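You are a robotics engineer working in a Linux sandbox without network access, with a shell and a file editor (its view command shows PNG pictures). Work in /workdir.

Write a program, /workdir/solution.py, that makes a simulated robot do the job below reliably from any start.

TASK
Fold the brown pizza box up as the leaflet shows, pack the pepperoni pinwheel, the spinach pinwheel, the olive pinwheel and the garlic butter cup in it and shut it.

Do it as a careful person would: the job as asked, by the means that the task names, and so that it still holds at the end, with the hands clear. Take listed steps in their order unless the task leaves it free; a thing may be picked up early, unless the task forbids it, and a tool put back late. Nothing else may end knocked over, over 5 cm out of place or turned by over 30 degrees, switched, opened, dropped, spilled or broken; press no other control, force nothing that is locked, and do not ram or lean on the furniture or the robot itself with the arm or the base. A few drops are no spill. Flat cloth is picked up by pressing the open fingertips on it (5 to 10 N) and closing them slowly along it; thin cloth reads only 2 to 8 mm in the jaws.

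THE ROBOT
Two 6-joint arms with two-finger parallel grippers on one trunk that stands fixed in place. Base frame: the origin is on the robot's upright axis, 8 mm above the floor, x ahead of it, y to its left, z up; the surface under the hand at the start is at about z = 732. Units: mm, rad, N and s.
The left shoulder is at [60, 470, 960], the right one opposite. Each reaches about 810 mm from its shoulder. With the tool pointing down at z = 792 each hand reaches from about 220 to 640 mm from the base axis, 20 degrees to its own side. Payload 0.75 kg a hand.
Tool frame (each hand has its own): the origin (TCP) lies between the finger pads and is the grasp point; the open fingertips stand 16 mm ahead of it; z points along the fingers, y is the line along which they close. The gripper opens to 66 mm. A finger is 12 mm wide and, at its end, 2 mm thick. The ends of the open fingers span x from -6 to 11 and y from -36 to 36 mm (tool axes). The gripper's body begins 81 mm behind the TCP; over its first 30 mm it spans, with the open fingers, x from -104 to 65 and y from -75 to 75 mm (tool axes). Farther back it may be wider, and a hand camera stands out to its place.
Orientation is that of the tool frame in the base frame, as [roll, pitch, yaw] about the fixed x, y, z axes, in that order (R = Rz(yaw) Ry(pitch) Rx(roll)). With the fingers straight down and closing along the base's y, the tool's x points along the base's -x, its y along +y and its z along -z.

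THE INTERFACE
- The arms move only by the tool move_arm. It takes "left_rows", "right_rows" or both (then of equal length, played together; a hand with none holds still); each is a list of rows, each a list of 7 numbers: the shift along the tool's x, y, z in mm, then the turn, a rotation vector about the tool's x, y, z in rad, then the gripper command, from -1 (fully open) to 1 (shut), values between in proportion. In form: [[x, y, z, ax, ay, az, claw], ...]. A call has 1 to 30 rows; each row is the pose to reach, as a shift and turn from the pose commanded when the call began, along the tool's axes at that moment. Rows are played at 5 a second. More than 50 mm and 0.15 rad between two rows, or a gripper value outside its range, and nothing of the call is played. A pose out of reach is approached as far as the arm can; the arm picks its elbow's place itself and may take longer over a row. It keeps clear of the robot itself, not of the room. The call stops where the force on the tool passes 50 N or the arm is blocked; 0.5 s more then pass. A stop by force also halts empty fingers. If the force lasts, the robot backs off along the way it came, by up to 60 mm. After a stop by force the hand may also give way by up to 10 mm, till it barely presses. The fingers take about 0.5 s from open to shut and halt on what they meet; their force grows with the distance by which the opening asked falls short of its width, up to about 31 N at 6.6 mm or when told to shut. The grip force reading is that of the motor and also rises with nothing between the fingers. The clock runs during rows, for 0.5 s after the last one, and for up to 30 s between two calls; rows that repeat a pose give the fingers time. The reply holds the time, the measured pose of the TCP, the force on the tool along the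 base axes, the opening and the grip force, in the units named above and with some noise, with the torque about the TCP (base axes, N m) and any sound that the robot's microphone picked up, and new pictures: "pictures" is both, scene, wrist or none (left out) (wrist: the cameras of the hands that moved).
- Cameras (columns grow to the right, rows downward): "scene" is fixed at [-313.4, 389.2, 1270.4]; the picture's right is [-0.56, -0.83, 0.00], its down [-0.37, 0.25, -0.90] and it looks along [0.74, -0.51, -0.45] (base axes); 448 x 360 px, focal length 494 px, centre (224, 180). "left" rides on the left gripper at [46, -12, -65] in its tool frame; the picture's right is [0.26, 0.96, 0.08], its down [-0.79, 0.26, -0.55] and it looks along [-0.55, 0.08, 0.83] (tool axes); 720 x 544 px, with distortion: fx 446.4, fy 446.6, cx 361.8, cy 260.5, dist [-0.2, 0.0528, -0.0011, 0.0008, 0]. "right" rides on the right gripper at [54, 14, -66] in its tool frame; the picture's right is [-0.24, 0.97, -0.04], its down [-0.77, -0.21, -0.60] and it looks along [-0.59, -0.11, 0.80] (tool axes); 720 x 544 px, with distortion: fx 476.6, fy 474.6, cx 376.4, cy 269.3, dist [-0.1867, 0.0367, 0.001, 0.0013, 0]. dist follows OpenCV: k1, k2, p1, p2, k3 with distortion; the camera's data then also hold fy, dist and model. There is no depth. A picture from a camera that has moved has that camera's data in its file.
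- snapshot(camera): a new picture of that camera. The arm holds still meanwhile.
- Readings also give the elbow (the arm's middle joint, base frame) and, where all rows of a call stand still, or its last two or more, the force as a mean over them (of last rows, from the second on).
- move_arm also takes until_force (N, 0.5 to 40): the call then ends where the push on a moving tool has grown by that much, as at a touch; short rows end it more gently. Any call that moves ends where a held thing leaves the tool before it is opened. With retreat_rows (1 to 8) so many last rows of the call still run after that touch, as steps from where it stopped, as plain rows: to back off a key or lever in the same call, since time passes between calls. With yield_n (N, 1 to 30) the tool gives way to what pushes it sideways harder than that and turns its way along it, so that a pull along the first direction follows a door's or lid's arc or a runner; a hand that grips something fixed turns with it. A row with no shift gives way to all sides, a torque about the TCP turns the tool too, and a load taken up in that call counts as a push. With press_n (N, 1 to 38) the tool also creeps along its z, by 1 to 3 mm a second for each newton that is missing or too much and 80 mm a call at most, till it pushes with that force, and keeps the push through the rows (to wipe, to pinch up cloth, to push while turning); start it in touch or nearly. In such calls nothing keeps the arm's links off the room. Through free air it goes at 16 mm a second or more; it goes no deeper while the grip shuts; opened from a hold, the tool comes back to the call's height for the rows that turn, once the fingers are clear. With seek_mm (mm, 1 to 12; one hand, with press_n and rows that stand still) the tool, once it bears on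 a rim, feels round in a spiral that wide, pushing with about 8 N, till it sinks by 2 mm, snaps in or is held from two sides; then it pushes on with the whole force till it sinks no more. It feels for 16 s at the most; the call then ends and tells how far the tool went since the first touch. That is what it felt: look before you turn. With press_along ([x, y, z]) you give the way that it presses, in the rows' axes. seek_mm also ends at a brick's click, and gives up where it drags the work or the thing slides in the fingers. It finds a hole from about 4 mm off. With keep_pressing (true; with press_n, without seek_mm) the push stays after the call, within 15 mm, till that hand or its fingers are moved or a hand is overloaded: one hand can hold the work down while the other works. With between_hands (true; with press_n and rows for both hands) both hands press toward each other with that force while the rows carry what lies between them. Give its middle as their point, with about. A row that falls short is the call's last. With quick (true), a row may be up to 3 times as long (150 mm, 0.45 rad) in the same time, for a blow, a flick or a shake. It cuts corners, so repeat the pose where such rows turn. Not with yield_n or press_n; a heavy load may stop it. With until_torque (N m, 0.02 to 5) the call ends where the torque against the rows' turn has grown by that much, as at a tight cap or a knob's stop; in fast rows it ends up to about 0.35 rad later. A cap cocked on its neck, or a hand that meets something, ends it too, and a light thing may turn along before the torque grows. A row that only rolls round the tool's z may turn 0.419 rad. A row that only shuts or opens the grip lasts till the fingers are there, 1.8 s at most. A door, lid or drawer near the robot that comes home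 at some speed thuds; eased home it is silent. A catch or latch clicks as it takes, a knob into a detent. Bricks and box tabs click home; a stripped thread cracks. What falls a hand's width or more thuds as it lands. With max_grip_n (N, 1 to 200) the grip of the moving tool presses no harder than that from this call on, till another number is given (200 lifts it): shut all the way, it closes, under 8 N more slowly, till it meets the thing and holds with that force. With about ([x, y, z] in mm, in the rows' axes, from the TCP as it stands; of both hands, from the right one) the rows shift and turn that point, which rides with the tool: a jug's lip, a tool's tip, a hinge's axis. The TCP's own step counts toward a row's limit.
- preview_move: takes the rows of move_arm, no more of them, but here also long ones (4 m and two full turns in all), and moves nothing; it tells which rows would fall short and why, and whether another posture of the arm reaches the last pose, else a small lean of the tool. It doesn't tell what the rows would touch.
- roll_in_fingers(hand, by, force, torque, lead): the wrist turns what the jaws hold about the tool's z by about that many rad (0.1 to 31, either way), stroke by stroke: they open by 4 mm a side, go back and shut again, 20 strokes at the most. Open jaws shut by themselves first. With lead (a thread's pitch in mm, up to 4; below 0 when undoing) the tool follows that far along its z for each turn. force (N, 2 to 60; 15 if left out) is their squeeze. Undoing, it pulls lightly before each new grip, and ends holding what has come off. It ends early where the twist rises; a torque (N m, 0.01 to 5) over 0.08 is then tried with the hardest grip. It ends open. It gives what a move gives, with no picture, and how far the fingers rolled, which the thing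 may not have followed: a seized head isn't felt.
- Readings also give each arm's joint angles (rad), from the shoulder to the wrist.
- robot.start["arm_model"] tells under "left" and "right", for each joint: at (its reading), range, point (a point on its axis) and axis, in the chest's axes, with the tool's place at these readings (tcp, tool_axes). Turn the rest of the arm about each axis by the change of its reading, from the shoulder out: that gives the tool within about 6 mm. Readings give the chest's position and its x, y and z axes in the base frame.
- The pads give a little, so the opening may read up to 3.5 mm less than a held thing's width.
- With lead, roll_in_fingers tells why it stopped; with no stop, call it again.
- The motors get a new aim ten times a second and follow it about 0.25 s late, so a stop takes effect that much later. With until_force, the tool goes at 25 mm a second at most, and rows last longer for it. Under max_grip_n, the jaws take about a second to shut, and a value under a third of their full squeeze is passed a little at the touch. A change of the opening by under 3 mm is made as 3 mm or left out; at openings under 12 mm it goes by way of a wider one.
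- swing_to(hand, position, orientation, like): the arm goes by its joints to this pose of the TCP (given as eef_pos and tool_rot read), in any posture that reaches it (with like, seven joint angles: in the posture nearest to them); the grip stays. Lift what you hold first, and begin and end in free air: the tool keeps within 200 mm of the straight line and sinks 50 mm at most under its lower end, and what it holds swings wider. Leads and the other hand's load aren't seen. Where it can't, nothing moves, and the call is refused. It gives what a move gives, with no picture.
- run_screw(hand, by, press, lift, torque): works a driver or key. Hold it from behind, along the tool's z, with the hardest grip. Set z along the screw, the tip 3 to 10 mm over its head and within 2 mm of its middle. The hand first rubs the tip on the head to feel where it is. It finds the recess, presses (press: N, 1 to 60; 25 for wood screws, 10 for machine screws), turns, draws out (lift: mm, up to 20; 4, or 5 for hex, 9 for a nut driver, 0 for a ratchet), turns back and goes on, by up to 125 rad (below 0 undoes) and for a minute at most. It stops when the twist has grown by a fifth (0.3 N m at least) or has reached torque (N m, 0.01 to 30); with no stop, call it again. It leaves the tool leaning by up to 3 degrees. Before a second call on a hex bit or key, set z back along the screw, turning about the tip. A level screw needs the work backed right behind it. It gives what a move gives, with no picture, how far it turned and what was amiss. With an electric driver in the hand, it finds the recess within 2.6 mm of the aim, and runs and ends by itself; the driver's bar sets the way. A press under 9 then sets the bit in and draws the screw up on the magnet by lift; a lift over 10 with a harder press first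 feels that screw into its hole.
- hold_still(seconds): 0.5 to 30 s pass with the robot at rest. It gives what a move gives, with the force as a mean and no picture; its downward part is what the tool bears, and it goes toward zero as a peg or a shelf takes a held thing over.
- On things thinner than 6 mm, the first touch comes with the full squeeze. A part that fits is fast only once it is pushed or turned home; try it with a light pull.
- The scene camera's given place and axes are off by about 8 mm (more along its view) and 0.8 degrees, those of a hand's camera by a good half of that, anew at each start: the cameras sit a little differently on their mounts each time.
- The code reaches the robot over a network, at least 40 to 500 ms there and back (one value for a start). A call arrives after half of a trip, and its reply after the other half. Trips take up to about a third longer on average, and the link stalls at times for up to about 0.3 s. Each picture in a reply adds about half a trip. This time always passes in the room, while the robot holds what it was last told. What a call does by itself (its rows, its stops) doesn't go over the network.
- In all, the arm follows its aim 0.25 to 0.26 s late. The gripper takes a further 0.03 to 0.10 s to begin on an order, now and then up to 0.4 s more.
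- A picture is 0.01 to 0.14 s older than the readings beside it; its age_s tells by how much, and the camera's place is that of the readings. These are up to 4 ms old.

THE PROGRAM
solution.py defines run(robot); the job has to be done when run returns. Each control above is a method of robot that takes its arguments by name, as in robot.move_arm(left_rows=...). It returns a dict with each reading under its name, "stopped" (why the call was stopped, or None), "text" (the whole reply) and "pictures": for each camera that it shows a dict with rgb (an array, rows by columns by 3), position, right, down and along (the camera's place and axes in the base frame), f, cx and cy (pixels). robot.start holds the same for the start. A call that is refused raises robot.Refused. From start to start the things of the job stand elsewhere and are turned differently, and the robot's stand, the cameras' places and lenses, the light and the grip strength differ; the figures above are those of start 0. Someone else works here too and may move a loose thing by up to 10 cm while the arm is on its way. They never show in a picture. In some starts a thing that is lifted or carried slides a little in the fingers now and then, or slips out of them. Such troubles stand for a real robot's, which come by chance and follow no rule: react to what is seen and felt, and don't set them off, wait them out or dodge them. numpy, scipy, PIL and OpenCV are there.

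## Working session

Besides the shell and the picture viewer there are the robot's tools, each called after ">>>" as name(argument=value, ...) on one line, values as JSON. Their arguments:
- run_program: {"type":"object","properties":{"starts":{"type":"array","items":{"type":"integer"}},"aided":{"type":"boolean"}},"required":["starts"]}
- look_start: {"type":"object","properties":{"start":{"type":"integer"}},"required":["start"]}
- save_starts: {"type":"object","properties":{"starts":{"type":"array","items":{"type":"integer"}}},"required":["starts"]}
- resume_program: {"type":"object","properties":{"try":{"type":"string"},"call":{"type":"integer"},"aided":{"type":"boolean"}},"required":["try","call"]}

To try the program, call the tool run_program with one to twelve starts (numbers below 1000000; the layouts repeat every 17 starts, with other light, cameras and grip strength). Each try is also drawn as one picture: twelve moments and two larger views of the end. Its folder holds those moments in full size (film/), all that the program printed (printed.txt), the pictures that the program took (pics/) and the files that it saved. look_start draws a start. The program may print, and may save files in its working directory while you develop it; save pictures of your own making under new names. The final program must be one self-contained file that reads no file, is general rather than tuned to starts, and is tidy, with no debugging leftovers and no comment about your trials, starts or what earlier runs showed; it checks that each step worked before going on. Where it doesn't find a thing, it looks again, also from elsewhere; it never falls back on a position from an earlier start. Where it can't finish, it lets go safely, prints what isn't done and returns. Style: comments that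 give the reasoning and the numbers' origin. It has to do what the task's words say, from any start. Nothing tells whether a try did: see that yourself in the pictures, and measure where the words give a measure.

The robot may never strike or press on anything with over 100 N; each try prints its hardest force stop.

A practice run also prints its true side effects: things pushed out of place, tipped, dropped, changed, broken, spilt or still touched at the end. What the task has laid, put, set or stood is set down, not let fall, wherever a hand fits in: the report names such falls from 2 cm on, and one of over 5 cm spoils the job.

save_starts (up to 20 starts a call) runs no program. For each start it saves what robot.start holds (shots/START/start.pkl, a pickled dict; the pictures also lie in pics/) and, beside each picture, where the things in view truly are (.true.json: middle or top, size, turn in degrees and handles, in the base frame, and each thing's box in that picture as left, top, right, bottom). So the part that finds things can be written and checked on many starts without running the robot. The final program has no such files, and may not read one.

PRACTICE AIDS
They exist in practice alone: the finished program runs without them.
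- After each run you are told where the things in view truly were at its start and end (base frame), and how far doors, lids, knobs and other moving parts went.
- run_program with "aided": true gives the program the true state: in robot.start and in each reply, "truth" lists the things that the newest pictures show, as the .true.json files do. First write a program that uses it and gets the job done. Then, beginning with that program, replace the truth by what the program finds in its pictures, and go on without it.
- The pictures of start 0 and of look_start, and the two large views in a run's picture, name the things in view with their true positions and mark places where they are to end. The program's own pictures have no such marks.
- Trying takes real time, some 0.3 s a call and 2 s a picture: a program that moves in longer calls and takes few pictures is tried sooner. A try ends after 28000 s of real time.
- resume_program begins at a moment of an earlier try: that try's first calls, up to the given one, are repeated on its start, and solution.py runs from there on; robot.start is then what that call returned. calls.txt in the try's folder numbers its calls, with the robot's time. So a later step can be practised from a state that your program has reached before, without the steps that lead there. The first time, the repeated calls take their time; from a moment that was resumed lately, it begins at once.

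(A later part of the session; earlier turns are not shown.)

```bash
cd /workdir && cat src/75_fold.py
```

```text
# --------------------------------------------------------------------------- folding

SET = 0.6  # a crease held for 8 s keeps this share of its angle; under about 13 degrees it keeps none
LIFTED = 9  # from this angle on, a fingertip fits under a panel's edge


class Folder(Station):
    """Slides, holds and folds the box."""

    outward = 0

    def holding(self, arm, x, y, lean=32):
        """The pose with both fingertips on the card, which keep it from turning, and the hand leaning to its own side."""
        behind = Y * arm.side
        return self.box.pose @ tip_at((x, y, HALF_CARD + 5 * sin(lean)), leaning(behind, lean, -behind))

    def pressing(self, arm, pose, force, opening=OPEN):
        return self.over(arm, pose, opening).line(shift(12 * Z) @ pose).line(pose, 30).stay(2, push=-force * Z)

    def hold(self, arm, x, y, lean=32, force=18):
        """Presses the box on the table, after a look at where it now is."""
        self.play(self.away(self.other(arm)))
        self.play(self.over(arm, self.holding(arm, x, y, lean)))
        self.look(self.arms)
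        self.play(self.pressing(arm, self.holding(arm, x, y, lean), force))

    @property
    def overhang(self):
        """How far the folded flap leans out over the end of the lid."""
        return (FLAP - FLAP_EDGE) * max(0, cos(self.box.angles["flap"])) * (self.box.angles["flap"] > 45)

    def foothold(self, arm):
        """The pose in which a hand presses on its half of the box to slide it, not too near the robot."""
        y, lean = (-260, 20) if arm is self.right else (150 * (self.box.angles["front"] < LIFTED), 32)
        return self.holding(arm, np.clip(340 - apply(self.box.pose, (0, y, 0))[0], 0, 48), y, lean)

    def slide(self, arms, move, spin):
        path = [shift(move * part) @ hinge(self.box.pose[:3, 3], Z, spin * part)
                for part in np.linspace(0, 1, int((norm(move) + 5 * abs(spin)) / 8) + 2)]
        poses = {arm: self.foothold(arm) for arm in arms}
        self.play(*(self.pressing(arm, pose, 8) for arm, pose in poses.items()))
        self.play(*(Way(arm).stay(1, push=3 * unit((path[-1] @ pose - pose)[:3, 3]) - 8 * Z)
                    .through([step @ pose for step in path]).stay(2) for arm, pose in poses.items()))
        self.box.pose = path[-1] @ self.box.pose

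    def move_box(self, x, y, yaw):
        """Slides the box to a place under the fingertips of both hands."""
        def remainder():
            pose = self.box.pose
            return vec(x, y, pose[2, 3]) - pose[:3, 3], yaw - np.degrees(rotvec(pose[:3, :3])[2])

        def is_there():
            move, spin = remainder()
            return abs(move[0]) < 10 and abs(move[1]) < 15 and abs(spin) < 3

        for _ in range(12):
            if is_there():
                return
            arms = self.arms if self.left.reaches(shift(-15 * Y) @ self.foothold(self.left)) else [self.right]
            # The hand that is more in the other's way goes first.
            for arm in sorted(arms, key=lambda arm: norm((arm.pose() - self.foothold(self.other(arm)))[:3, 3])):
                self.play(self.over(arm, self.foothold(arm), height=100))
            self.look(arms)
            move, spin = remainder()
            part = min(1, 140 / (norm(move) + 1))
            self.slide(arms, *((move * part, spin * part) if len(arms) == 2 else (70 * Y, 0)))
            self.play(*(self.over(arm, shift(100 * Z) @ Way(arm).end) for arm in arms))
            self.look(arms, reach=32)
        raise Failed("the box does not slide to where both hands reach it")

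    def crease(self, name, along):
        """A frame on a crease: x points out along the unfolded panel, z to where it folds."""
        panel = PANELS[name]
        out = np.cross(Z, panel.axis)
        axes = np.column_stack([out, np.cross(Z, out), Z])
        return self.box.panel(panel.parent) @ frame(axes, panel.point + np.abs(panel.axis) * along)

    def scoop(self, name, along, camera_side, lean=12):
        """A function that gives the pose with the outer fingertip at (out, up) from a crease."""
        crease = self.crease(name, along)
        axes = leaning(crease[:3, 0], lean, self.box.pose[:3, :3] @ camera_side)
        side = OPEN / 2 * np.sign(axes[:, 1] @ crease[:3, 0])
        return lambda out, up: tip_at(apply(crease, (out, 0, up)), axes, side)

    def prise_up(self, arm, name, length, along, camera_side, to, force):
        """Lifts the edge of a panel that lies flat on the table, `length` from its crease."""
        for more in (0, 1.5, 3, 4.5, 4.5):
            self.play(self.over(arm, self.scoop(name, along, camera_side)(length, 0)))
            self.look([arm])
            if self.walk_under(arm, self.crease(name, along), length, camera_side, to, force + more):
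                return
        raise Failed(f"the finger keeps slipping off the {name}")

    def walk_under(self, arm, crease, length, camera_side, to, force):
        axes, outward, aside = crease[:3, :3], crease[:3, 0], self.box.pose[:3, :3] @ camera_side
        holder = self.other(arm)

        def at(angle, lean, tilt, yaw, off=0 * X):
            slopes = np.tan(np.radians((lean, tilt, yaw)))
            tool = pointing(slopes[1] * aside - slopes[0] * outward - Z, aside - slopes[2] * outward)
            edge = apply(crease, turn(-Y, angle) @ (length, 0, -HALF_CARD) + off)
            return tip_at(edge - 5 * tool[:, 0], tool, OPEN / 2 * np.sign(tool[:, 1] @ outward))

        def brace(newtons):
            return Way(holder).stay(3).stay(5, push=holder.push * Z + newtons * outward)

        corner, stepped, under = (10, 0, 14), (10, 15, 14), (16, 15, -5)
        beside = at(0, *corner, (7 + self.overhang, 0, 14))
        way = self.over(arm, beside).line(beside)
        self.play(way.line(at(0, *corner, 7 * X), 30).stay(2, push=-8 * Z))
        way = Way(arm).line(at(0, *corner), 15).stay(5, push=axes @ (-force, 0, -8))
        way.line(at(0, *corner, Z), 1, push=-force * outward)
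        self.play(way.line(at(0, *corner, 3.7 * Z), 5, push=axes @ (-force, 0, 1)), brace(force - 3))
        self.play(Way(arm).line(at(0, *stepped, 4 * Z), 15).stay(2).line(at(0, *under, 4.5 * Z), 15))
        if arm.lag @ outward > 9:
            self.play(Way(arm).by(20 * Z, 30, push=0 * Z), brace(0))
            return False
        way = Way(arm).stay(2, push=axes @ (-8, 0, 1))
        for angle in np.linspace(np.degrees(7 / length), to, 8):
            way.line(at(angle, *under), 6 + angle / 3, push=axes @ turn(-Y, angle) @ (-8, 0, 3))
        self.play(way, brace(4))
        return True

    def touching(self, name, angle, pose, hull):
        """Moves a pose along a panel's normal till a finger just touches its outer face."""
        panel = self.box.folded({name: angle}).panel(name)
        local = apply(inverse(panel) @ pose, hull)
        depth = local[PANELS[name].outside_by(local) < 0, 2].max(initial=local[:4, 2].max())
        pose = shift(-(depth + HALF_CARD) * panel[:3, 2]) @ pose
        return pose @ shift(-max(0, self.table + 3 - apply(pose, hull)[:, 2].min()) * Z)

    def bend(self, arm, name, at, radius, to, force, most, opening=OPEN, dwell=8):
        """Pushes a panel round its crease, keeps it there till the crease has set, and lets it back."""
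        axes, begin = self.crease(name, 0)[:3, :3], self.box.angles[name]
        hull = finger_hull(np.sign(at(radius, 0)[:3, 1] @ axes @ (1, 0, -1)), opening, 1)

        def pose(angle):
            return self.touching(name, angle, at(radius * cos(angle), radius * sin(angle)), hull)

        def off(angle):
            return shift(12 * unit(axes @ turn(-Y, angle) @ -Z * LEVEL)) @ pose(angle)

        way = self.over(arm, off(begin), opening, 70).line(off(begin)).stay(1)
        for angle in np.linspace(begin, to, int(abs(to - begin) / 8) + 2):
            way.line(pose(angle), 50, push=axes @ turn(-Y, angle) @ (-2 * force * max(0, 1 - angle / 60), 0, force))
        self.play(way, max_grip_n=FULL_GRIP)
        normal, until = axes @ turn(-Y, to) @ Z, self.rig.reply["clock"] + dwell
        while self.rig.reply["clock"] < until:
            force = np.clip(force + 0.8 * arm.lag @ normal, 0, most)
            self.play(Way(arm).stay(2, push=force * normal))
        way, rest = Way(arm), max(begin, SET * to)
        for angle in np.linspace(to, rest - 8, 5)[1:]:
            way.line(pose(angle), 60, push=0 * Z)
        self.play(way.line(off(rest - 8)).line(self.lifted(way.end, 75)))
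        self.box.angles[name] = rest

    def raise_panel(self, arm, name, length, alongs, camera_side, to, most, wanted):
        for _ in range(6):
            if self.box.angles[name] >= wanted:
                return
            outward, views = self.crease(name, 0)[:3, 0], []
            if self.box.angles[name] < LIFTED:
                self.box.angles[name] = 0
                self.prise_up(arm, name, length, alongs[0], camera_side, 43, 13.5)
                self.rig.wait(3)
                self.play(Way(arm).by(26 * outward, 30, push=0 * Z))
            else:
                self.bend(arm, name, self.scoop(name, alongs[1], camera_side), length - 11, to, 4, most, dwell=13)
                views.append(self.cameras[arm].look())
                self.play(Way(arm).by(30 * Z - 45 * outward + 25 * arm.side * Y).stay(1))
                to, wanted = to + 2, wanted - 5
                self.box.angles.update(dict.fromkeys(hanging_on([name])[1:], -7))
            self.look([arm], {name: (0, 120)}, views=views)
        raise Failed(f"the {name} does not stand up")

    def raise_side(self, name):
        side, x, place = (1, -25, FIRST_PLACE) if name == "far side" else (-1, 15, (414 + self.outward, 20, -9))
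        self.move_box(*place)
        self.hold(self.right, x, -12)
        self.raise_panel(self.left, name, SIDE_EDGE - SIDE, (45, 82), -Y, 147, 24, 81)

    def fold_ear(self, arm, name):
        behind, opening = self.box.pose[:3, 1] * arm.side, 32

        def at(out, up):
            crease = self.crease(name, np.sign(PANELS[name].corners[0, 0]) * (SIDE + 14))
            outside = unit(crease[:3, :3] @ (up, 0, -out))
            axes = leaning((outside + 0.5 * behind) * LEVEL, 14, -behind)
            return tip_at(apply(crease, (out, 0, up)), axes, -opening / 2 * np.sign(axes[:, 1] @ crease[:3, 2]))

        for more in (0, 3, 6):
            self.bend(arm, name, at, 45, 154 if "back" in name else 140 + more, 1, 2, opening)
            self.look([arm], {name: (-36, 120)})
            if self.box.angles[name] > 72:
                return
        raise Failed(f"the {name} does not stay folded")

    def fold_ears(self, end, again=False):
        arm = self.left if end == "front" else self.right
        self.move_box(*TRAY_PLACE)
        self.hold(self.other(arm), 0, -30 if end == "front" else 30, force=12)
        for name in (f"far {end} ear", f"near {end} ear"):
            if again or self.box.angles[name] < 72:
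                self.box.angles[name] = min(self.box.angles[name], 72)
                self.fold_ear(arm, name)

    def raise_front(self):
        arm, angle = self.left, self.box.angles["front"]
        if angle < LIFTED:
            self.box.angles["front"] = 0
            self.move_box(*TRAY_PLACE)
        self.hold(self.right, 0, -19)
        if angle < LIFTED:
            self.prise_up(arm, "front", INNER_EDGE - FRONT, 0, -X, 20, 11.5)
        at, inward = self.scoop("front", 0, -X, 38), -self.box.pose[:3, 1]
        way = Way(arm) if angle < LIFTED else self.over(arm, at(125, 8)).line(at(125, 8)).line(at(95, 8), 40)
        way.line(at(98 * cos(32), 98 * sin(32)), 30, push=inward).stay(2).line(at(32, 24), 40).stay(2)
        self.play(way.line(at(18, 36), 40, push=3 * inward).line(at(HALF_CARD, 40), 40, push=5 * inward))
        self.rig.wait(8)
        self.play(Way(arm).line(at(60, 60), 70, push=0 * Z).line(at(140, 80)))
        self.look([arm], {"front": (0, 90)})
        if self.box.angles["front"] < 35:
            raise Failed("the front wall does not stay up")

    def right_sides(self):
        for name in ("far side", "near side"):
            at = self.scoop(name, 74, -Y, 0)
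            self.play(self.over(self.left, at(20, 60), height=105))
            self.bend(self.left, name, at, 38, 94, 2, 3, dwell=1)

    def astride(self, out, up, opening, lean):
        """The left hand astride the front wall, with its inner fingertip at (out, up) from the wall's foot."""
        crease = self.crease("front", 30)
        axes = leaning(crease[:3, 0], lean, -self.box.pose[:3, 0])
        return tip_at(apply(crease, (out, 0, up)), axes, -opening / 2 * np.sign(axes[:, 1] @ crease[:3, 0]))

    def roll_over(self):
        arm, outward = self.left, self.box.pose[:3, 1]
        if not self.right.push.any():
            self.hold(self.right, 0, -19)
        self.right_sides()
        if self.box.angles["top"] + self.box.angles["inner"] < 60:
            path = [(86 * cos(angle), 86 * sin(angle), 46, 15) for angle in (35, 50, 60, 70, 80, 90)]
        else:
            path = [(out - 52, up + 41, OPEN, 38) for out, up in ((90, 24), (32, 24), (18, 36), (4, 44))]
        way = self.over(arm, self.astride(100, *path[0][1:]), path[0][2], 115).line(self.astride(100, *path[0][1:]))
        for point in path:
            way.line(self.astride(*point), 50)
        self.play(way, max_grip_n=FULL_GRIP)
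        self.box.angles.update(front=58, top=50, inner=20)  # where it would spring back to
        for angle, radius in ((60, 32), (40, 26), (20, 22), (0, 22), (-20, 28), (-40, 36)):
            out = -7 - radius * cos(angle) - HALF_CARD * sin(-angle)
            up = 51 + (radius + 3 * (angle > 0)) * sin(angle) + HALF_CARD * cos(angle)
            lean = np.interp(angle, (-50, 0), (0, 15))
            opening = (6 - out) / cos(lean) if angle < 0 else 44
            push = np.interp(angle, (0, 60), (7, 3)) * (-sin(angle) * outward - cos(angle) * Z)
            self.play(Way(arm).line(self.astride(out, up, opening, lean), 15, opening, push).stay(15 if angle == 0 else 1))
        self.play(Way(self.right).stay(2, push=0 * Z).by(65 * Z - 20 * Y).by(-50 * Y))
        self.rig.heard = ""
        self.play(Way(arm).line(self.astride(-27, 3, 30, -7), 20, 30, -5 * Z).stay(10))
        self.play(Way(arm).stay(1, push=0 * Z).line(self.astride(-3.5, 6, 0, -5), 15, 0).stay(2))
        self.box.angles.update(front=89, top=76, inner=102)
        self.lock_tabs()

    def lock_tabs(self):
        self.box = self.box.slid(0, apply(inverse(self.box.pose) @ self.left.pose(), TIP)[1] - (FRONT - 3), 0)
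        spot = self.box.pose @ tip_at((-70, FRONT - 5, 54), leaning(-X, 28, -Y))
        outward = self.box.pose[:3, 1]
        self.play(self.over(self.right, shift(-130 * outward) @ spot, 0, 85))
        for _ in range(3):
            self.play(Way(self.right).line(shift(30 * Z) @ spot).stay(1).line(shift(12 * Z) @ spot, 40)
                      .line(spot, 20).stay(4, push=-12 * Z))
            if self.right.lag[2] < 8:
                break
            spot = shift(5 * np.sign(self.right.lag @ outward) * outward) @ spot  # it slipped off the wall
            self.play(Way(self.right).stay(2, push=0 * Z).by(30 * Z))
        for force in (18, 25, 31, 31):
            self.play(Way(self.right).stay(6, push=-force * Z).stay(20), Way(self.left).stay(1), max_grip_n=9)
            self.play(Way(self.left).stay(1, opening=14).stay(8), max_grip_n=FULL_GRIP)
            if "click" in self.rig.heard:
                break
            self.play(Way(self.left).stay(1, opening=0).stay(3))
        self.play(Way(self.left).line(self.astride(-22, 18, 36, 0), 30, 36), Way(self.right).stay(4, push=-18 * Z))
        self.rig.wait(4)
        self.play(Way(self.right).stay(4, push=0 * Z).by(30 * Z).stay(1).by(-130 * Y))
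        locked = "click" in self.rig.heard
        self.play(Way(self.left).line(self.astride(-36, 18, OPEN, 8), 30, OPEN))
        if not locked:
            self.play(self.pressing(self.right, self.holding(self.right, 0, -19), 12))
        self.play(Way(self.left).by(90 * Z, 50))
        self.play(self.away(self.left))
        if not locked:
            raise Failed("the tabs do not click into their slots")
        self.box.angles.update({name: LOCKED for name in PANELS
                                if name.endswith(("side", "front ear", "front", "top", "inner"))})

    def raise_back(self, dwell):
        """Lifts the lid by its far end till the back wall stands, and lets it back to where it rests."""
        arm, flat = self.right, self.box.angles["flap"] < 45
        length = BACK - FLAP_EDGE if flat else BACK - FLAP + HALF_CARD
        self.lay_lid()
        self.prise_up(arm, "back", length, 0, -X, np.degrees((16 if flat else 28) / length), 9)
        at = self.scoop("back", 0, -X, 38)
        way = Way(arm).line(at((length - 6) * cos(13), (length - 6) * sin(13)), 30, push=0 * Z).stay(2)
        for angle in range(18, 99, 8):
            way.line(at(208 * cos(angle), 208 * sin(angle)), 70 if angle > 18 else 40)
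        self.play(way.line(at(-45, 200), 50))
        self.rig.wait(dwell)
        way = Way(arm)
        for angle, radius in ((85, 208), (70, 208), (55, 208), (40, 212), (36, 300)):
            way.line(at(radius * cos(angle), radius * sin(angle)))
        self.play(way)
        self.box.angles.update(back=36, lid=2)
        self.look_from_above({"back": (0, 60)})
        if self.box.angles["back"] < 15:
            raise Failed("the back wall does not come up")

    def lay_lid(self):
        """Presses a raised lid back on the table with the inner finger, till its crease has given in."""
        if not self.left.push.any():
            self.hold(self.left, 0, 0)
        if self.box.angles["back"] + self.box.angles["lid"] > LIFTED:
            poses, radius = [], 225 if self.box.angles["flap"] < 45 else 205
            for angle in np.linspace(55, 0, 8):
                lean = angle / 4 - 4
                at = self.scoop("back", 0, -X, lean)
                poses.append(at(radius * cos(angle) + OPEN * cos(lean), radius * sin(angle) - OPEN * sin(lean) + 2))
            way = self.away(self.right, shift(50 * Z) @ poses[0])
            for pose in poses:
                way.line(pose, 70)
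            self.play(way.stay(2, push=-4 * Z))
            self.rig.wait(15)
            self.play(Way(self.right).stay(2, push=0 * Z).by(80 * Z))
        self.box.angles.update(back=0, lid=0)

    def crease_back(self):
        if self.box.angles["back"] < 15 < self.box.angles["lid"]:  # an ear has held the wall down
            self.lay_lid()
            self.fold_ears("back", again=True)
        if self.box.angles["back"] < 15:
            self.move_box(*LID_PLACE)
            self.raise_back(1)
        self.lay_lid()

    def fold_wing(self, name):
        side, x, place = (1, -25, LID_PLACE) if name == "far wing" else (-1, 15, (378 + self.outward, 170, 8))
        self.move_box(*place)
        self.hold(self.left, x, -192, lean=26)
        self.raise_panel(self.right, name, WING_EDGE - WING, (-262, -298), Y, 150, 14, 85)

    def fold_flap(self):
        self.move_box(400 + self.outward, 175, 0)
        self.hold(self.left, 10, -184, lean=28)
        self.raise_panel(self.right, "flap", FLAP - FLAP_EDGE, (0, -50), -X, 122, 8, 66)

    def open_lid(self):
        if self.box.angles["back"] + self.box.angles["lid"] < LIFTED:
            self.move_box(*PACK_PLACE)
        self.raise_back(8)
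        self.play(self.away(self.left))

    def shut(self):
        arm, forward = self.right, self.box.pose[:3, 1]
        back, lid, flap = (self.box.angles[name] for name in ("back", "lid", "flap"))

        def guide(y, up):
            return self.box.pose @ tip_at((0, FRONT + y, up), leaning(Y, 42, -Y)) @ shift(-5 * X)

        def on_flap(angle):
            panel = Box(shift(-FRONT * Y)).folded({"back": 90, "lid": 70, "flap": angle}).panel("flap")
            return guide(*apply(panel, (0, FLAP - 27, -HALF_CARD))[1:])

        def at(back, lid, along=56):
            point = apply(self.box.folded({"back": back, "lid": lid}).panel("lid"), (0, LID - along, -HALF_CARD))
            axes = leaning(-forward, np.interp(back + lid, (95, 130, 161, 180), (50, 38, 36, 20)), -self.box.pose[:3, 0])
            return tip_at(point, axes, OPEN / 2)

        self.play(self.over(self.left, guide(8, 42)).line(guide(8, 42), 40).line(guide(3, 42), 30))
        behind = shift(10 * Z - 25 * forward) @ at(back - 6, lid, 215)
        self.play(self.away(arm, shift(50 * Z - 20 * forward) @ behind).line(behind).stay(2), max_grip_n=FULL_GRIP)
        way, nearest = Way(arm).line(at(back - 6, lid, 190)), np.interp(lid, (15, 40), (56, 10))
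        for part in np.linspace(0, 1, 8):
            angles = back + (90 - back) * part, lid + 16 * part
            way.line(at(*angles, np.interp(sum(angles), (45, 70, 82, 102), (165, 150, 130, nearest))), 40)
        for angle in np.linspace(lid + 16, 71, 4)[1:]:
            way.line(at(90, angle), 30, push=-1.5 * Z)
        self.box.angles.update(back=90, lid=70)
        self.play(way.stay(2))
        way = Way(self.left).line(guide(28, 50)).line(guide(28, 110)).stay(1)
        for angle in np.linspace(flap - 25, 108, 5):
            way.line(on_flap(angle), 25, push=-3 * forward * (angle > flap))
        self.play(way, Way(arm).stay(len(way.steps) - 4).stay(3, push=3 * forward - 1.5 * Z))
        self.play(Way(arm).line(at(90, 82, 58), 6, push=3 * forward - 3 * Z),
                  Way(self.left).line(guide(-15, 63), 7).stay(4))
        self.play(Way(self.left).line(guide(14, 65), 40, push=0 * Z).stay(1).line(guide(10, 42)).line(guide(3, 42), 30),
                  Way(arm).stay(2, push=-3 * Z))
        self.box.angles.update({name: LOCKED for name in PANELS if not name.endswith(("floor", "tab"))})
        self.play(Way(arm).line(at(90, 90, 60), 12).stay(5, push=3 * forward - 12 * Z))
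        self.rig.wait(15)
        self.play(Way(arm).stay(3, push=0 * Z).by(30 * Z - 10 * forward, 10))
        self.play(*(self.away(arm) for arm in self.arms))
        self.rig.wait(20)
        self.look_from_above({"back": (45, 91), "lid": (30, 96)})
        if min(self.box.angles["back"], self.box.angles["lid"]) < 84:
            raise Failed("the lid does not stay shut")


FIRST_PLACE, TRAY_PLACE, LID_PLACE, PACK_PLACE = (375, 105, 0), (392, -15, 0), (370, 140, 0), (394, 70, 0)
```

```bash
cd /workdir && cat src/70_job.py src/90_run.py
```

```text
# --------------------------------------------------------------------------- looking and moving about

BENCH_X, BENCH_Z = 186, 858  # the robot keeps its hands out of x < 175, z < 850; the rest is for joint offsets
FULL_GRIP = 200
# The corners of the hand's rail, of its camera and of the housing opposite (tool frame).
HAND = np.array([corner for block in (((-33, 33), (-75, 75), (-110, -81)), ((40, 65), (-26, 26), (-85, -58)),
                                      ((-104, -55), (-24, 24), (-135, -93))) for corner in itertools.product(*block)])


def clear_of_bench(pose):
    corners = apply(pose, HAND)
    return not np.any((corners[:, 0] < BENCH_X) & (corners[:, 2] < BENCH_Z))


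def leaning(toward, degrees, camera_side):
    """Tool axes with the fingers down and the hand's body leaning toward a level direction."""
    return pointing(-sin(degrees) * unit(toward) - cos(degrees) * Z, camera_side)


class Station:
    """The robot at the table: it knows where the box is, and how to get the hands there."""

    def __init__(self, robot):
        self.rig = Rig(robot)
        self.left, self.right = self.arms = [self.rig.arms[name] for name in HANDS]
        self.cameras = {arm: HandCamera(self.rig, arm) for arm in self.arms}
        self.play = self.rig.play
        self.box = Box(shift((380, -150, 742)))  # the middle of where it is searched for
        self.surveys = []

    @property
    def table(self):
        return self.box.pose[2, 3] - HALF_CARD

    def other(self, arm):
        return self.left if arm is self.right else self.right

    def lifted(self, pose, height):
        """The pose, raised if need be till the fingertips are so high over the table."""
        return shift(max(0, self.table + height - apply(pose, TIP)[2]) * Z) @ pose

    def away(self, arm, pose=None):
        """A way up from the work and to a pose in free air; without one, to the arm's own side."""
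        way = Way(arm).stay(2 if arm.push.any() else 1, push=0 * Z)
        corners = np.vstack([apply(self.box.panel(name), panel.corners) for name, panel in PANELS.items()])
        near = corners[norm((corners - way.end[:3, 3]) * LEVEL) < 180, 2]
        raised = self.lifted(way.end, max(110, near.max(initial=0) + 40 - self.table))
        way.line(shift(10 * unit((arm.points[0] - raised[:3, 3]) * LEVEL)) @ raised, 150)
        return way.swing(frame(pointing(-Z, -Y), (350, arm.side * 330, 930)) if pose is None else pose, OPEN)

    def over(self, arm, pose, opening=OPEN, height=75):
        """A way that lifts the hand over the walls and brings it above a pose.

        The arm follows a quarter of a second late, so it pauses at each corner.
        """
        way = Way(arm).stay(2 if arm.push.any() else 1, push=0 * Z)
        if norm(way.end[:3, 3] - pose[:3, 3]) < 20:
            height = 15
        above = self.lifted(pose, height)
        way.line(self.lifted(way.end, height)).stay(1)
        if np.abs(arm.solve(above)[0] - arm.aim).max() < 1:
            return way.line(above, 150, opening).stay(1)
        return way.line(self.lifted(way.end, height + 30)).swing(shift(30 * Z) @ above, opening).stay(1).line(above)

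    def let_go(self):
        """After trouble: opens both hands, draws them back along their fingers and takes them away."""
        for _ in range(3):
            with suppress(Failed):
                self.rig.anchor()
                self.play(*(Way(arm).stay(3, max(arm.opening, min(arm.gap + 20, OPEN))) for arm in self.arms),
                          max_grip_n=FULL_GRIP)
                for arm in self.arms:
                    back = arm.pose() @ shift(-80 * Z)
                    if arm.reaches(back) and clear_of_bench(back):
                        self.play(Way(arm).line(back, 50))
                self.play(*(self.away(arm) for arm in self.arms))
                return

    def view_from(self, arm, *vantage):
        """A list of one view from a vantage, or of none if the arm cannot get there."""
        pose = self.cameras[arm].vantage(*vantage)
        if not arm.reaches(pose):
            return []
        self.play(self.away(arm, pose).stay(1))
        return [self.cameras[arm].look()]

    def survey_blank(self, height):
        """Looks at the flat blank with the wrists turned every way, and calibrates on all such views so far."""
        views = []
        for arm in (self.right, self.left):
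            self.play(self.away(self.other(arm), frame(pointing(-Z, -X), (330, -arm.side * 450, 960))))
            along = np.clip(apply(inverse(self.box.pose), arm.points[0])[1] / 5, -20, 100)
            for roll, short, higher in ((-145, 120, 90), (-75, 40, 0), (0, -60, 60), (0, 200, 0), (75, 40, 0), (145, 200, 0)):
                views += self.view_from(arm, apply(self.box.pose, (0, along, 0)), roll, short, height + higher)
        self.surveys.append((Box(self.box.pose), views))
        calibrate(list(self.cameras.values()), self.surveys)
        self.box = Box(self.surveys[-1][0].pose)
        return all(borne_out([view for view in views if view.camera.arm is arm], self.box, points=300)
                   for arm in self.arms)

    def find_blank(self):
        pictures = self.rig.robot.start["pictures"]
        views = [View(pictures["scene"])] + [self.cameras[arm].view(pictures[arm.name]) for arm in self.arms]
        self.rig.anchor()
        for _ in range(3):
            self.box = search(views, self.box, (160, 300), 32)
            if self.survey_blank(350):
                return
            views = self.surveys.pop()[1]
        raise Failed("no flat box is seen with its lid toward the right hand")

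    def look(self, arms, creases=None, reach=14, views=()):
        """Brings the box up to date from where these hands are or, if that is not conclusive, from above.

        `creases` gives the range of each crease whose angle is not known.
        """
        held = any(arm.push.any() for arm in self.arms)
        views = [*views, *(self.cameras[arm].look() for arm in arms)]
        box = fit_box(views, self.box, creases or {}, 3 if held else reach)
        if box is None:
            self.look_from_above(creases)
        else:
            self.box = box

    def look_from_above(self, creases=None):
        free = [arm for arm in self.arms if not arm.push.any()]
        views, box = [], None
        for roll in (0, 70, -70):
            for arm in free:
                views += self.view_from(arm, apply(self.box.pose, (0, 90 * arm.side - 60, 0)), roll)
            box = fit_box(views, self.box, creases or {}, 130 if len(free) == 2 else 14)
            if box is not None:
                break
        self.play(*(self.away(arm) for arm in free))
        if box is None:
            raise Failed("the box cannot be made out")
        self.box = box


# --------------------------------------------------------------------------- the job

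class Job(Packer):
    def begin(self):
        self.find_blank()
        self.outward = max(0, self.box.pose[0, 3] - 412)

    def centre_blank(self):
        self.move_box(*FIRST_PLACE)
        if not self.survey_blank(310):
            self.surveys.pop()
            raise Failed("the views of the blank do not agree")
        self.play(*(self.away(arm) for arm in self.arms))

    def steps(self):
        """What is to be done, in the leaflet's order: its name, how, and the creases that it moves."""
        def ears(end):
            return [f"far {end} ear", f"near {end} ear"]

        return [
            ("finding the box", self.begin, []),
            ("putting the food aside", self.clear_table, []),
            ("bringing the blank between the hands", self.centre_blank, []),
            ("raising the far side", lambda: self.raise_side("far side"), ["far side"]),
            ("raising the near side", lambda: self.raise_side("near side"), ["near side"]),
            ("folding in the front ears", lambda: self.fold_ears("front"), ears("front")),
            ("folding in the back ears", lambda: self.fold_ears("back"), ears("back")),
            ("raising the front wall", self.raise_front, ["front"]),
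            ("rolling the inner wall over", self.roll_over, []),
            ("folding up the back wall", self.crease_back, ["back", "lid"]),
            ("folding in the far wing", lambda: self.fold_wing("far wing"), ["far wing"]),
            ("folding in the near wing", lambda: self.fold_wing("near wing"), ["near wing"]),
            ("folding in the flap", self.fold_flap, ["flap"]),
            ("raising the lid", self.open_lid, ["back", "lid"]),
            ("packing the food", self.pack, []),
            ("shutting the lid", self.shut, ["back", "lid"]),
        ]

    def attempt(self, action, creases):
        for _ in range(2):
            try:
                return action()
            except Failed:
                self.let_go()
                if self.surveys:
                    self.look_from_above({name: (-36 * ("ear" in name), 120) for name in creases})
        return action()


def run(robot):
    job = Job(robot)
    steps = job.steps()
    for index, (_, action, creases) in enumerate(steps):
        try:
            job.attempt(action, creases)
        except Failed as trouble:
            job.let_go()
            print(f"Stopped: {trouble}. Not done: {', '.join(name for name, _, _ in steps[index:])}.")
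            return
    print("The box is folded, packed and shut.")
```

```bash
cd /workdir && ./sm 058_start131 200 40; ls runs | tail -8
```

```text
== runs/058_start131 [812 2014s] END | 393 79 732 yaw 2 tilt -1 front=89 top=88 inner=92 back=90 lid=92 flap=88 fS=90 fFE?90 fBE?90 fW=88 nS=90 nFE?90 nBE=92 nW=88
STEP nside call 192
[205 464s] L FAIL hold:1017<raise_side:1172 | 410 27 732 yaw -7  fS=84
[221 521s] L FAIL raise_panel:1166<raise_side:1173 | 410 28 732 yaw -8  fS=84 nS=17
[226 538s] L FAIL prise_up:1082<raise_panel:1157 | 410 28 732 yaw -8  fS=84 nS=17
[236 571s] L FAIL prise_up:1082<raise_panel:1157 | 409 29 732 yaw -8  fS=84 nS=18
[246 605s] L FAIL prise_up:1082<raise_panel:1157 | 408 30 732 yaw -8  fS=84 nS=18
[256 638s] L FAIL prise_up:1082<raise_panel:1157 | 406 33 732 yaw -8  fS=84 nS=19
[266 672s] L FAIL prise_up:1082<raise_panel:1157 | 405 33 732 yaw -8  fS=84 nS=23
TROUBLE 273 the finger keeps slipping off the near side [('<lambda>', 1613), ('raise_side', 1173), ('raise_panel', 1157), ('prise_up', 1085)]
[290 745s] L FAIL hold:1017<raise_side:1172 | 404 34 732 yaw -9  fS=84 nS=26
STEP fears call 318
[331 826s] L FAIL hold:1017<fold_ears:1194 | 392 -8 732 yaw -0  fS=84 nS=86 nFE=-11 nBE=-11
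STEP back call 450
TROUBLE 482 stopped in row 17 (left hand): the force on the tool passed its limit at 50 N  [('crease_back', 1335), ('raise_back', 1300), ('lplay', 1720), ('play', 342)]
056_start126
057_start126
058_start120
058_start121
058_start122
058_start126
058_start131
058_start132
```

```bash
cd /workdir; ./lg 058_start131 'STEP nside' 'TROUBLE 273' 220 | head -50; cat lg; cat mk
```

```text
STEP nside call 192
[193 443s] P move_box:1055 r[1 -260 102] d[1.3 0.1 3.2] F[5 5 -2] g66/0.0 | 372 103 732 yaw 2 fS=84
[194 446s] P move_box:1055 l[-1 149 99] d[-0.5 -0.6 0.3] F[6 -1 -2] g66/0.0
[196] L move_box:1056 n134 0.94 e[1.3 0.8 -0.2] fS:90/84 fBE:-7/-0
[197 450s] P slide:1034 l[-0 151 2] d[-0.1 0.8 -2.2] F[-4 3 11] g65/0.1 r[-1 -261 1] d[-1.1 -1.4 -2.4] F[0 -4 11] g66/0.5 | 373 103 732 yaw 1
[198 455s] P slide:1035 l[64 69 2] d[1.4 2.8 -2.4] F[-5 6 9] g65/0.1 r[-8 -341 1] d[-0.8 -3.2 -2.1] F[3 4 0] g66/0.0 | 410 29 732 yaw -7
[199 457s] P move_box:1060 l[-1 149 104] d[-0.6 -1.2 -0.5] F[-0 -0 -4] g66/0.1 r[2 -262 104] d[1.6 -1.9 0.8] F[-1 -1 -4] g66/0.0 | 410 27 732 yaw -7
[201] L move_box:1061 n136 0.94 e[1.8 0 -0.2] fS:90/84 fBE:-7/-0
[202 461s] P hold:1015 l[-106 291 181] d[0.5 -1 -0.1] F[6 -2 -1] g66/0.1
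[203 464s] P hold:1016 r[14 -13 71] d[-0.8 -0.9 -2.3] F[-5 -6 1] g66/0.1
[205 464s] L FAIL hold:1017<raise_side:1172
[209] L look:975 n434 0.88 e[0.5 -0.6 -0.1]
[212 494s] P hold:1018 r[15 -12 2] d[-0.1 -0.4 -2.2] F[-5 -5 22] g66/0.1
[213 497s] P prise_up:1081 l[-109 42 74] d[0.4 -2.8 0.5] F[-4 7 -0] g66/0.1
[214] L prise_up:1082 n70 0.95 e[-0.4 -1.9 0.2] fS:90/84 fBE:-6/-0
[215 501s] P walk_under:1103 l[-118 59 2] d[-0.1 1.7 -1.6] F[0 -1 15] g65/0.1
[216 505s] P walk_under:1106 l[-110 60 6] d[1.2 2.2 -2.1] F[-13 2 -7] g66/1.4 r[16 -11 2] d[-0.4 0.1 -2.3] F[8 -6 24] g66/0.0 | 409 28 732 yaw -7 nS=4
[217 512s] P walk_under:1107 l[-109 50 8] d[0.3 3 -3.2] F[-11 -0 -5] g66/1.3 | 410 28 732 yaw -8
[218 516s] P walk_under:1114 l[-100 50 35] d[-2.8 3 -6.6] F[-8 2 -5] g66/1.5 r[16 -11 2] d[-0.2 0.1 -2.2] F[1 -4 22] g66/0.1 | nS=37
[220 521s] P raise_panel:1159 l[-122 46 42] d[1 -0.8 0.4] F[3 -5 -3] g66/0.0 | nS=17
[221 521s] L FAIL raise_panel:1166<raise_side:1173
[223] L look:975 n160 0.87 e[3.7 -0.1 0.1] fS:90/84 fBE:-6/-0 nS:6/17
[225 538s] P prise_up:1081 l[-111 43 75] d[-1.4 -2.3 1.8] F[-3 5 1] g66/0.0
[226 538s] L FAIL prise_up:1082<raise_panel:1157
[229] L look:975 n161 0.86 e[4.5 0.1 0.1] fS:90/84 fBE:-6/-0 nS:0/17
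[231 556s] P walk_under:1103 l[-120 58 2] d[-2.1 0.7 -1.7] F[1 2 12] g65/0.0
[232 560s] P walk_under:1106 l[-106 60 12] d[4.9 2 4.2] F[-14 8 1] g66/1.6 r[10 -13 2] d[-1.1 0.8 -2.3] F[10 -5 23] g66/0.1 | 409 28 732 yaw -8 nS=28
[233 566s] P walk_under:1107 l[-100 46 19] d[9.3 -1.1 7.1] F[-2 -4 -5] g66/1.3 | 410 29 732 yaw -8 nS=34
[234 568s] P walk_under:1109 l[-111 48 29] d[-2 0.5 -2.3] F[3 -4 -6] g66/0.6 r[9 -12 2] d[-1.9 1.4 -2.3] F[-4 -2 24] g66/0.1 | 409 29 732 yaw -8 nS=26
[235 571s] P prise_up:1081 l[-109 45 74] d[0.7 -0.2 0.3] F[-3 6 0] g66/0.1 | nS=18
[236 571s] L FAIL prise_up:1082<raise_panel:1157
[239] L look:975 n171 0.82 e[4.6 -0.2 -0] fS:90/84 fBE:-6/-0 nS:0/18
[241 590s] P walk_under:1103 l[-119 59 2] d[-0.7 0.8 -1.6] F[1 -1 15] g65/0.0
[242 593s] P walk_under:1106 l[-104 60 13] d[7.1 2 5.5] F[-13 7 1] g66/1.9 r[11 -13 2] d[-1.6 1.6 -2.3] F[12 -3 23] g66/0.3 | nS=31
[243 600s] P walk_under:1107 l[-98 46 20] d[11.5 -0.8 8.6] F[-4 -4 -2] g66/1.8 | nS=37
[244 602s] P walk_under:1109 l[-110 48 30] d[-1.1 0.8 -1.8] F[3 -4 -6] g66/0.3 r[9 -12 2] d[-3.4 2.2 -2.3] F[-6 -4 27] g66/0.4 | 408 30 732 yaw -8 nS=28
[245 605s] P prise_up:1081 l[-109 45 75] d[0.1 0.2 1] F[-2 6 1] g66/0.0 | nS=18
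[246 605s] L FAIL prise_up:1082<raise_panel:1157
[249] L look:975 n167 0.84 e[4.7 0.1 -0.1] fS:90/84 fBE:-6/-0 nS:0/18
[251 623s] P walk_under:1103 l[-119 59 2] d[-1.3 1.2 -1.7] F[0 0 10] g65/0.1
[252 627s] P walk_under:1106 l[-105 60 13] d[6.4 2.2 5.1] F[-15 9 2] g66/1.2 r[10 -13 2] d[-3.4 2.5 -2.3] F[14 -3 23] g66/0.1 | 408 31 732 yaw -8 nS=30
[253 633s] P walk_under:1107 l[-97 46 22] d[12.7 -1.2 10.3] F[-4 -6 -3] g66/1.9 | nS=39
[254 636s] P walk_under:1109 l[-110 48 29] d[-1.1 0.8 -2.6] F[2 -5 -6] g66/0.3 r[6 -12 2] d[-7 3.9 -2.1] F[-2 2 22] g66/0.1 | 406 33 732 yaw -8 nS=31
[255 638s] P prise_up:1081 l[-109 44 74] d[-0.1 -1.1 0.9] F[-3 6 1] g66/0.1 | nS=19
[256 638s] L FAIL prise_up:1082<raise_panel:1157
[259] L look:975 n169 0.82 e[5.2 -0.2 0.1] fS:90/84 fBE:-6/-0 nS:0/19
[261 656s] P walk_under:1103 l[-121 60 2] d[-2.4 2.4 -1.6] F[-2 4 15] g65/0.0
[262 661s] P walk_under:1106 l[-102 61 17] d[9 2.8 9.3] F[-17 8 4] g66/1.6 r[8 -14 2] d[-7.1 3.5 -2] F[13 -3 21] g66/0.2 | 406 32 732 yaw -8 nS=36
[263 667s] P walk_under:1107 l[-93 46 24] d[16.6 -0.9 12.1] F[-4 -4 -3] g66/1.2 | 406 32 732 yaw -9 nS=45
[264 669s] P walk_under:1109 l[-111 47 31] d[-1.8 0.1 -0.5] F[4 -4 -6] g66/0.1 r[8 -14 2] d[-7.6 3.5 -2.1] F[-4 -1 26] g66/0.3 | 405 33 732 yaw -8 nS=23
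#!/bin/bash
# ./lg run_start 'from regex' ['to regex'] [width] : compact log part
cat runs/${1/_/*}/printed.txt | awk "/$2/,/${3:-ZZZZ}/" | grep -v "view_from\|look_from_above\|^ *$" | sed 's/  */ /g; s/\[ /[/g; s/\. / /g; s/\.\]/]/g; s/ \]/]/g' | python3 -c "
import sys,re
last={}
for l in sys.stdin:
    l=l.rstrip()
    if ' | ' in l:
        a,b=l.split(' | ',1); m=re.match(r'(.*?yaw \S+(?: tilt \S+)?)(.*)',b); o=[]
        if m:
            if last.get('p')!=m[1]: o.append(m[1]); last['p']=m[1]
            for k,s,v in re.findall(r'(\w+)([=?])(-?\d+)',m[2]):
                if s=='=' and last.get(k)!=v: o.append(k+s+v); last[k]=v
        l=a+(' | '+' '.join(o) if o else '')
    print(l[:${4:-200}])
"
#!/usr/bin/env python3
"""./mk step,from-to,... [run_prefix after_step] [-n] : builds the dev solution.py (optionally for resume_program); -n = no retries"""
import sys,glob,pickle,base64,ast,os,re
os.chdir('/workdir'); nr='-n' in sys.argv; A=[a for a in sys.argv if a!='-n']
src=''.join(open(f).read() for f in sorted(glob.glob('src/*.py'))+['dev/dbg.py','dev/dev.py','dev/exp.py'])
K=re.search(r"KEYS='(.*?)'",src)[1].split(); steps=[]
for a in A[1].split(','): steps+=K if a=='all' else K[K.index(a.split('-')[0]):K.index(a.split('-')[1])+1] if '-' in a else [a]
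base,state=0,None
if len(A)>2:
    state=[]
    for r,k in zip(A[2::2],A[3::2]):
        d=glob.glob('runs/'+r.replace('_','*'))[0]; b,st=pickle.load(open(f'{d}/after_{k}.pkl','rb')); print('resume',d,b)
        t=float(re.search(r' (\d+)s\] DONE '+k+r'\b',open(d+'/printed.txt').read())[1]); state.append((t,b,k,base64.b64encode(pickle.dumps(st))))
src+=f"\nBASE={base}\nSTATE={state!r}\nSTEPS={steps}\nNORETRY={nr}\n"
ast.parse(src); open('solution.py','w').write(src)
```

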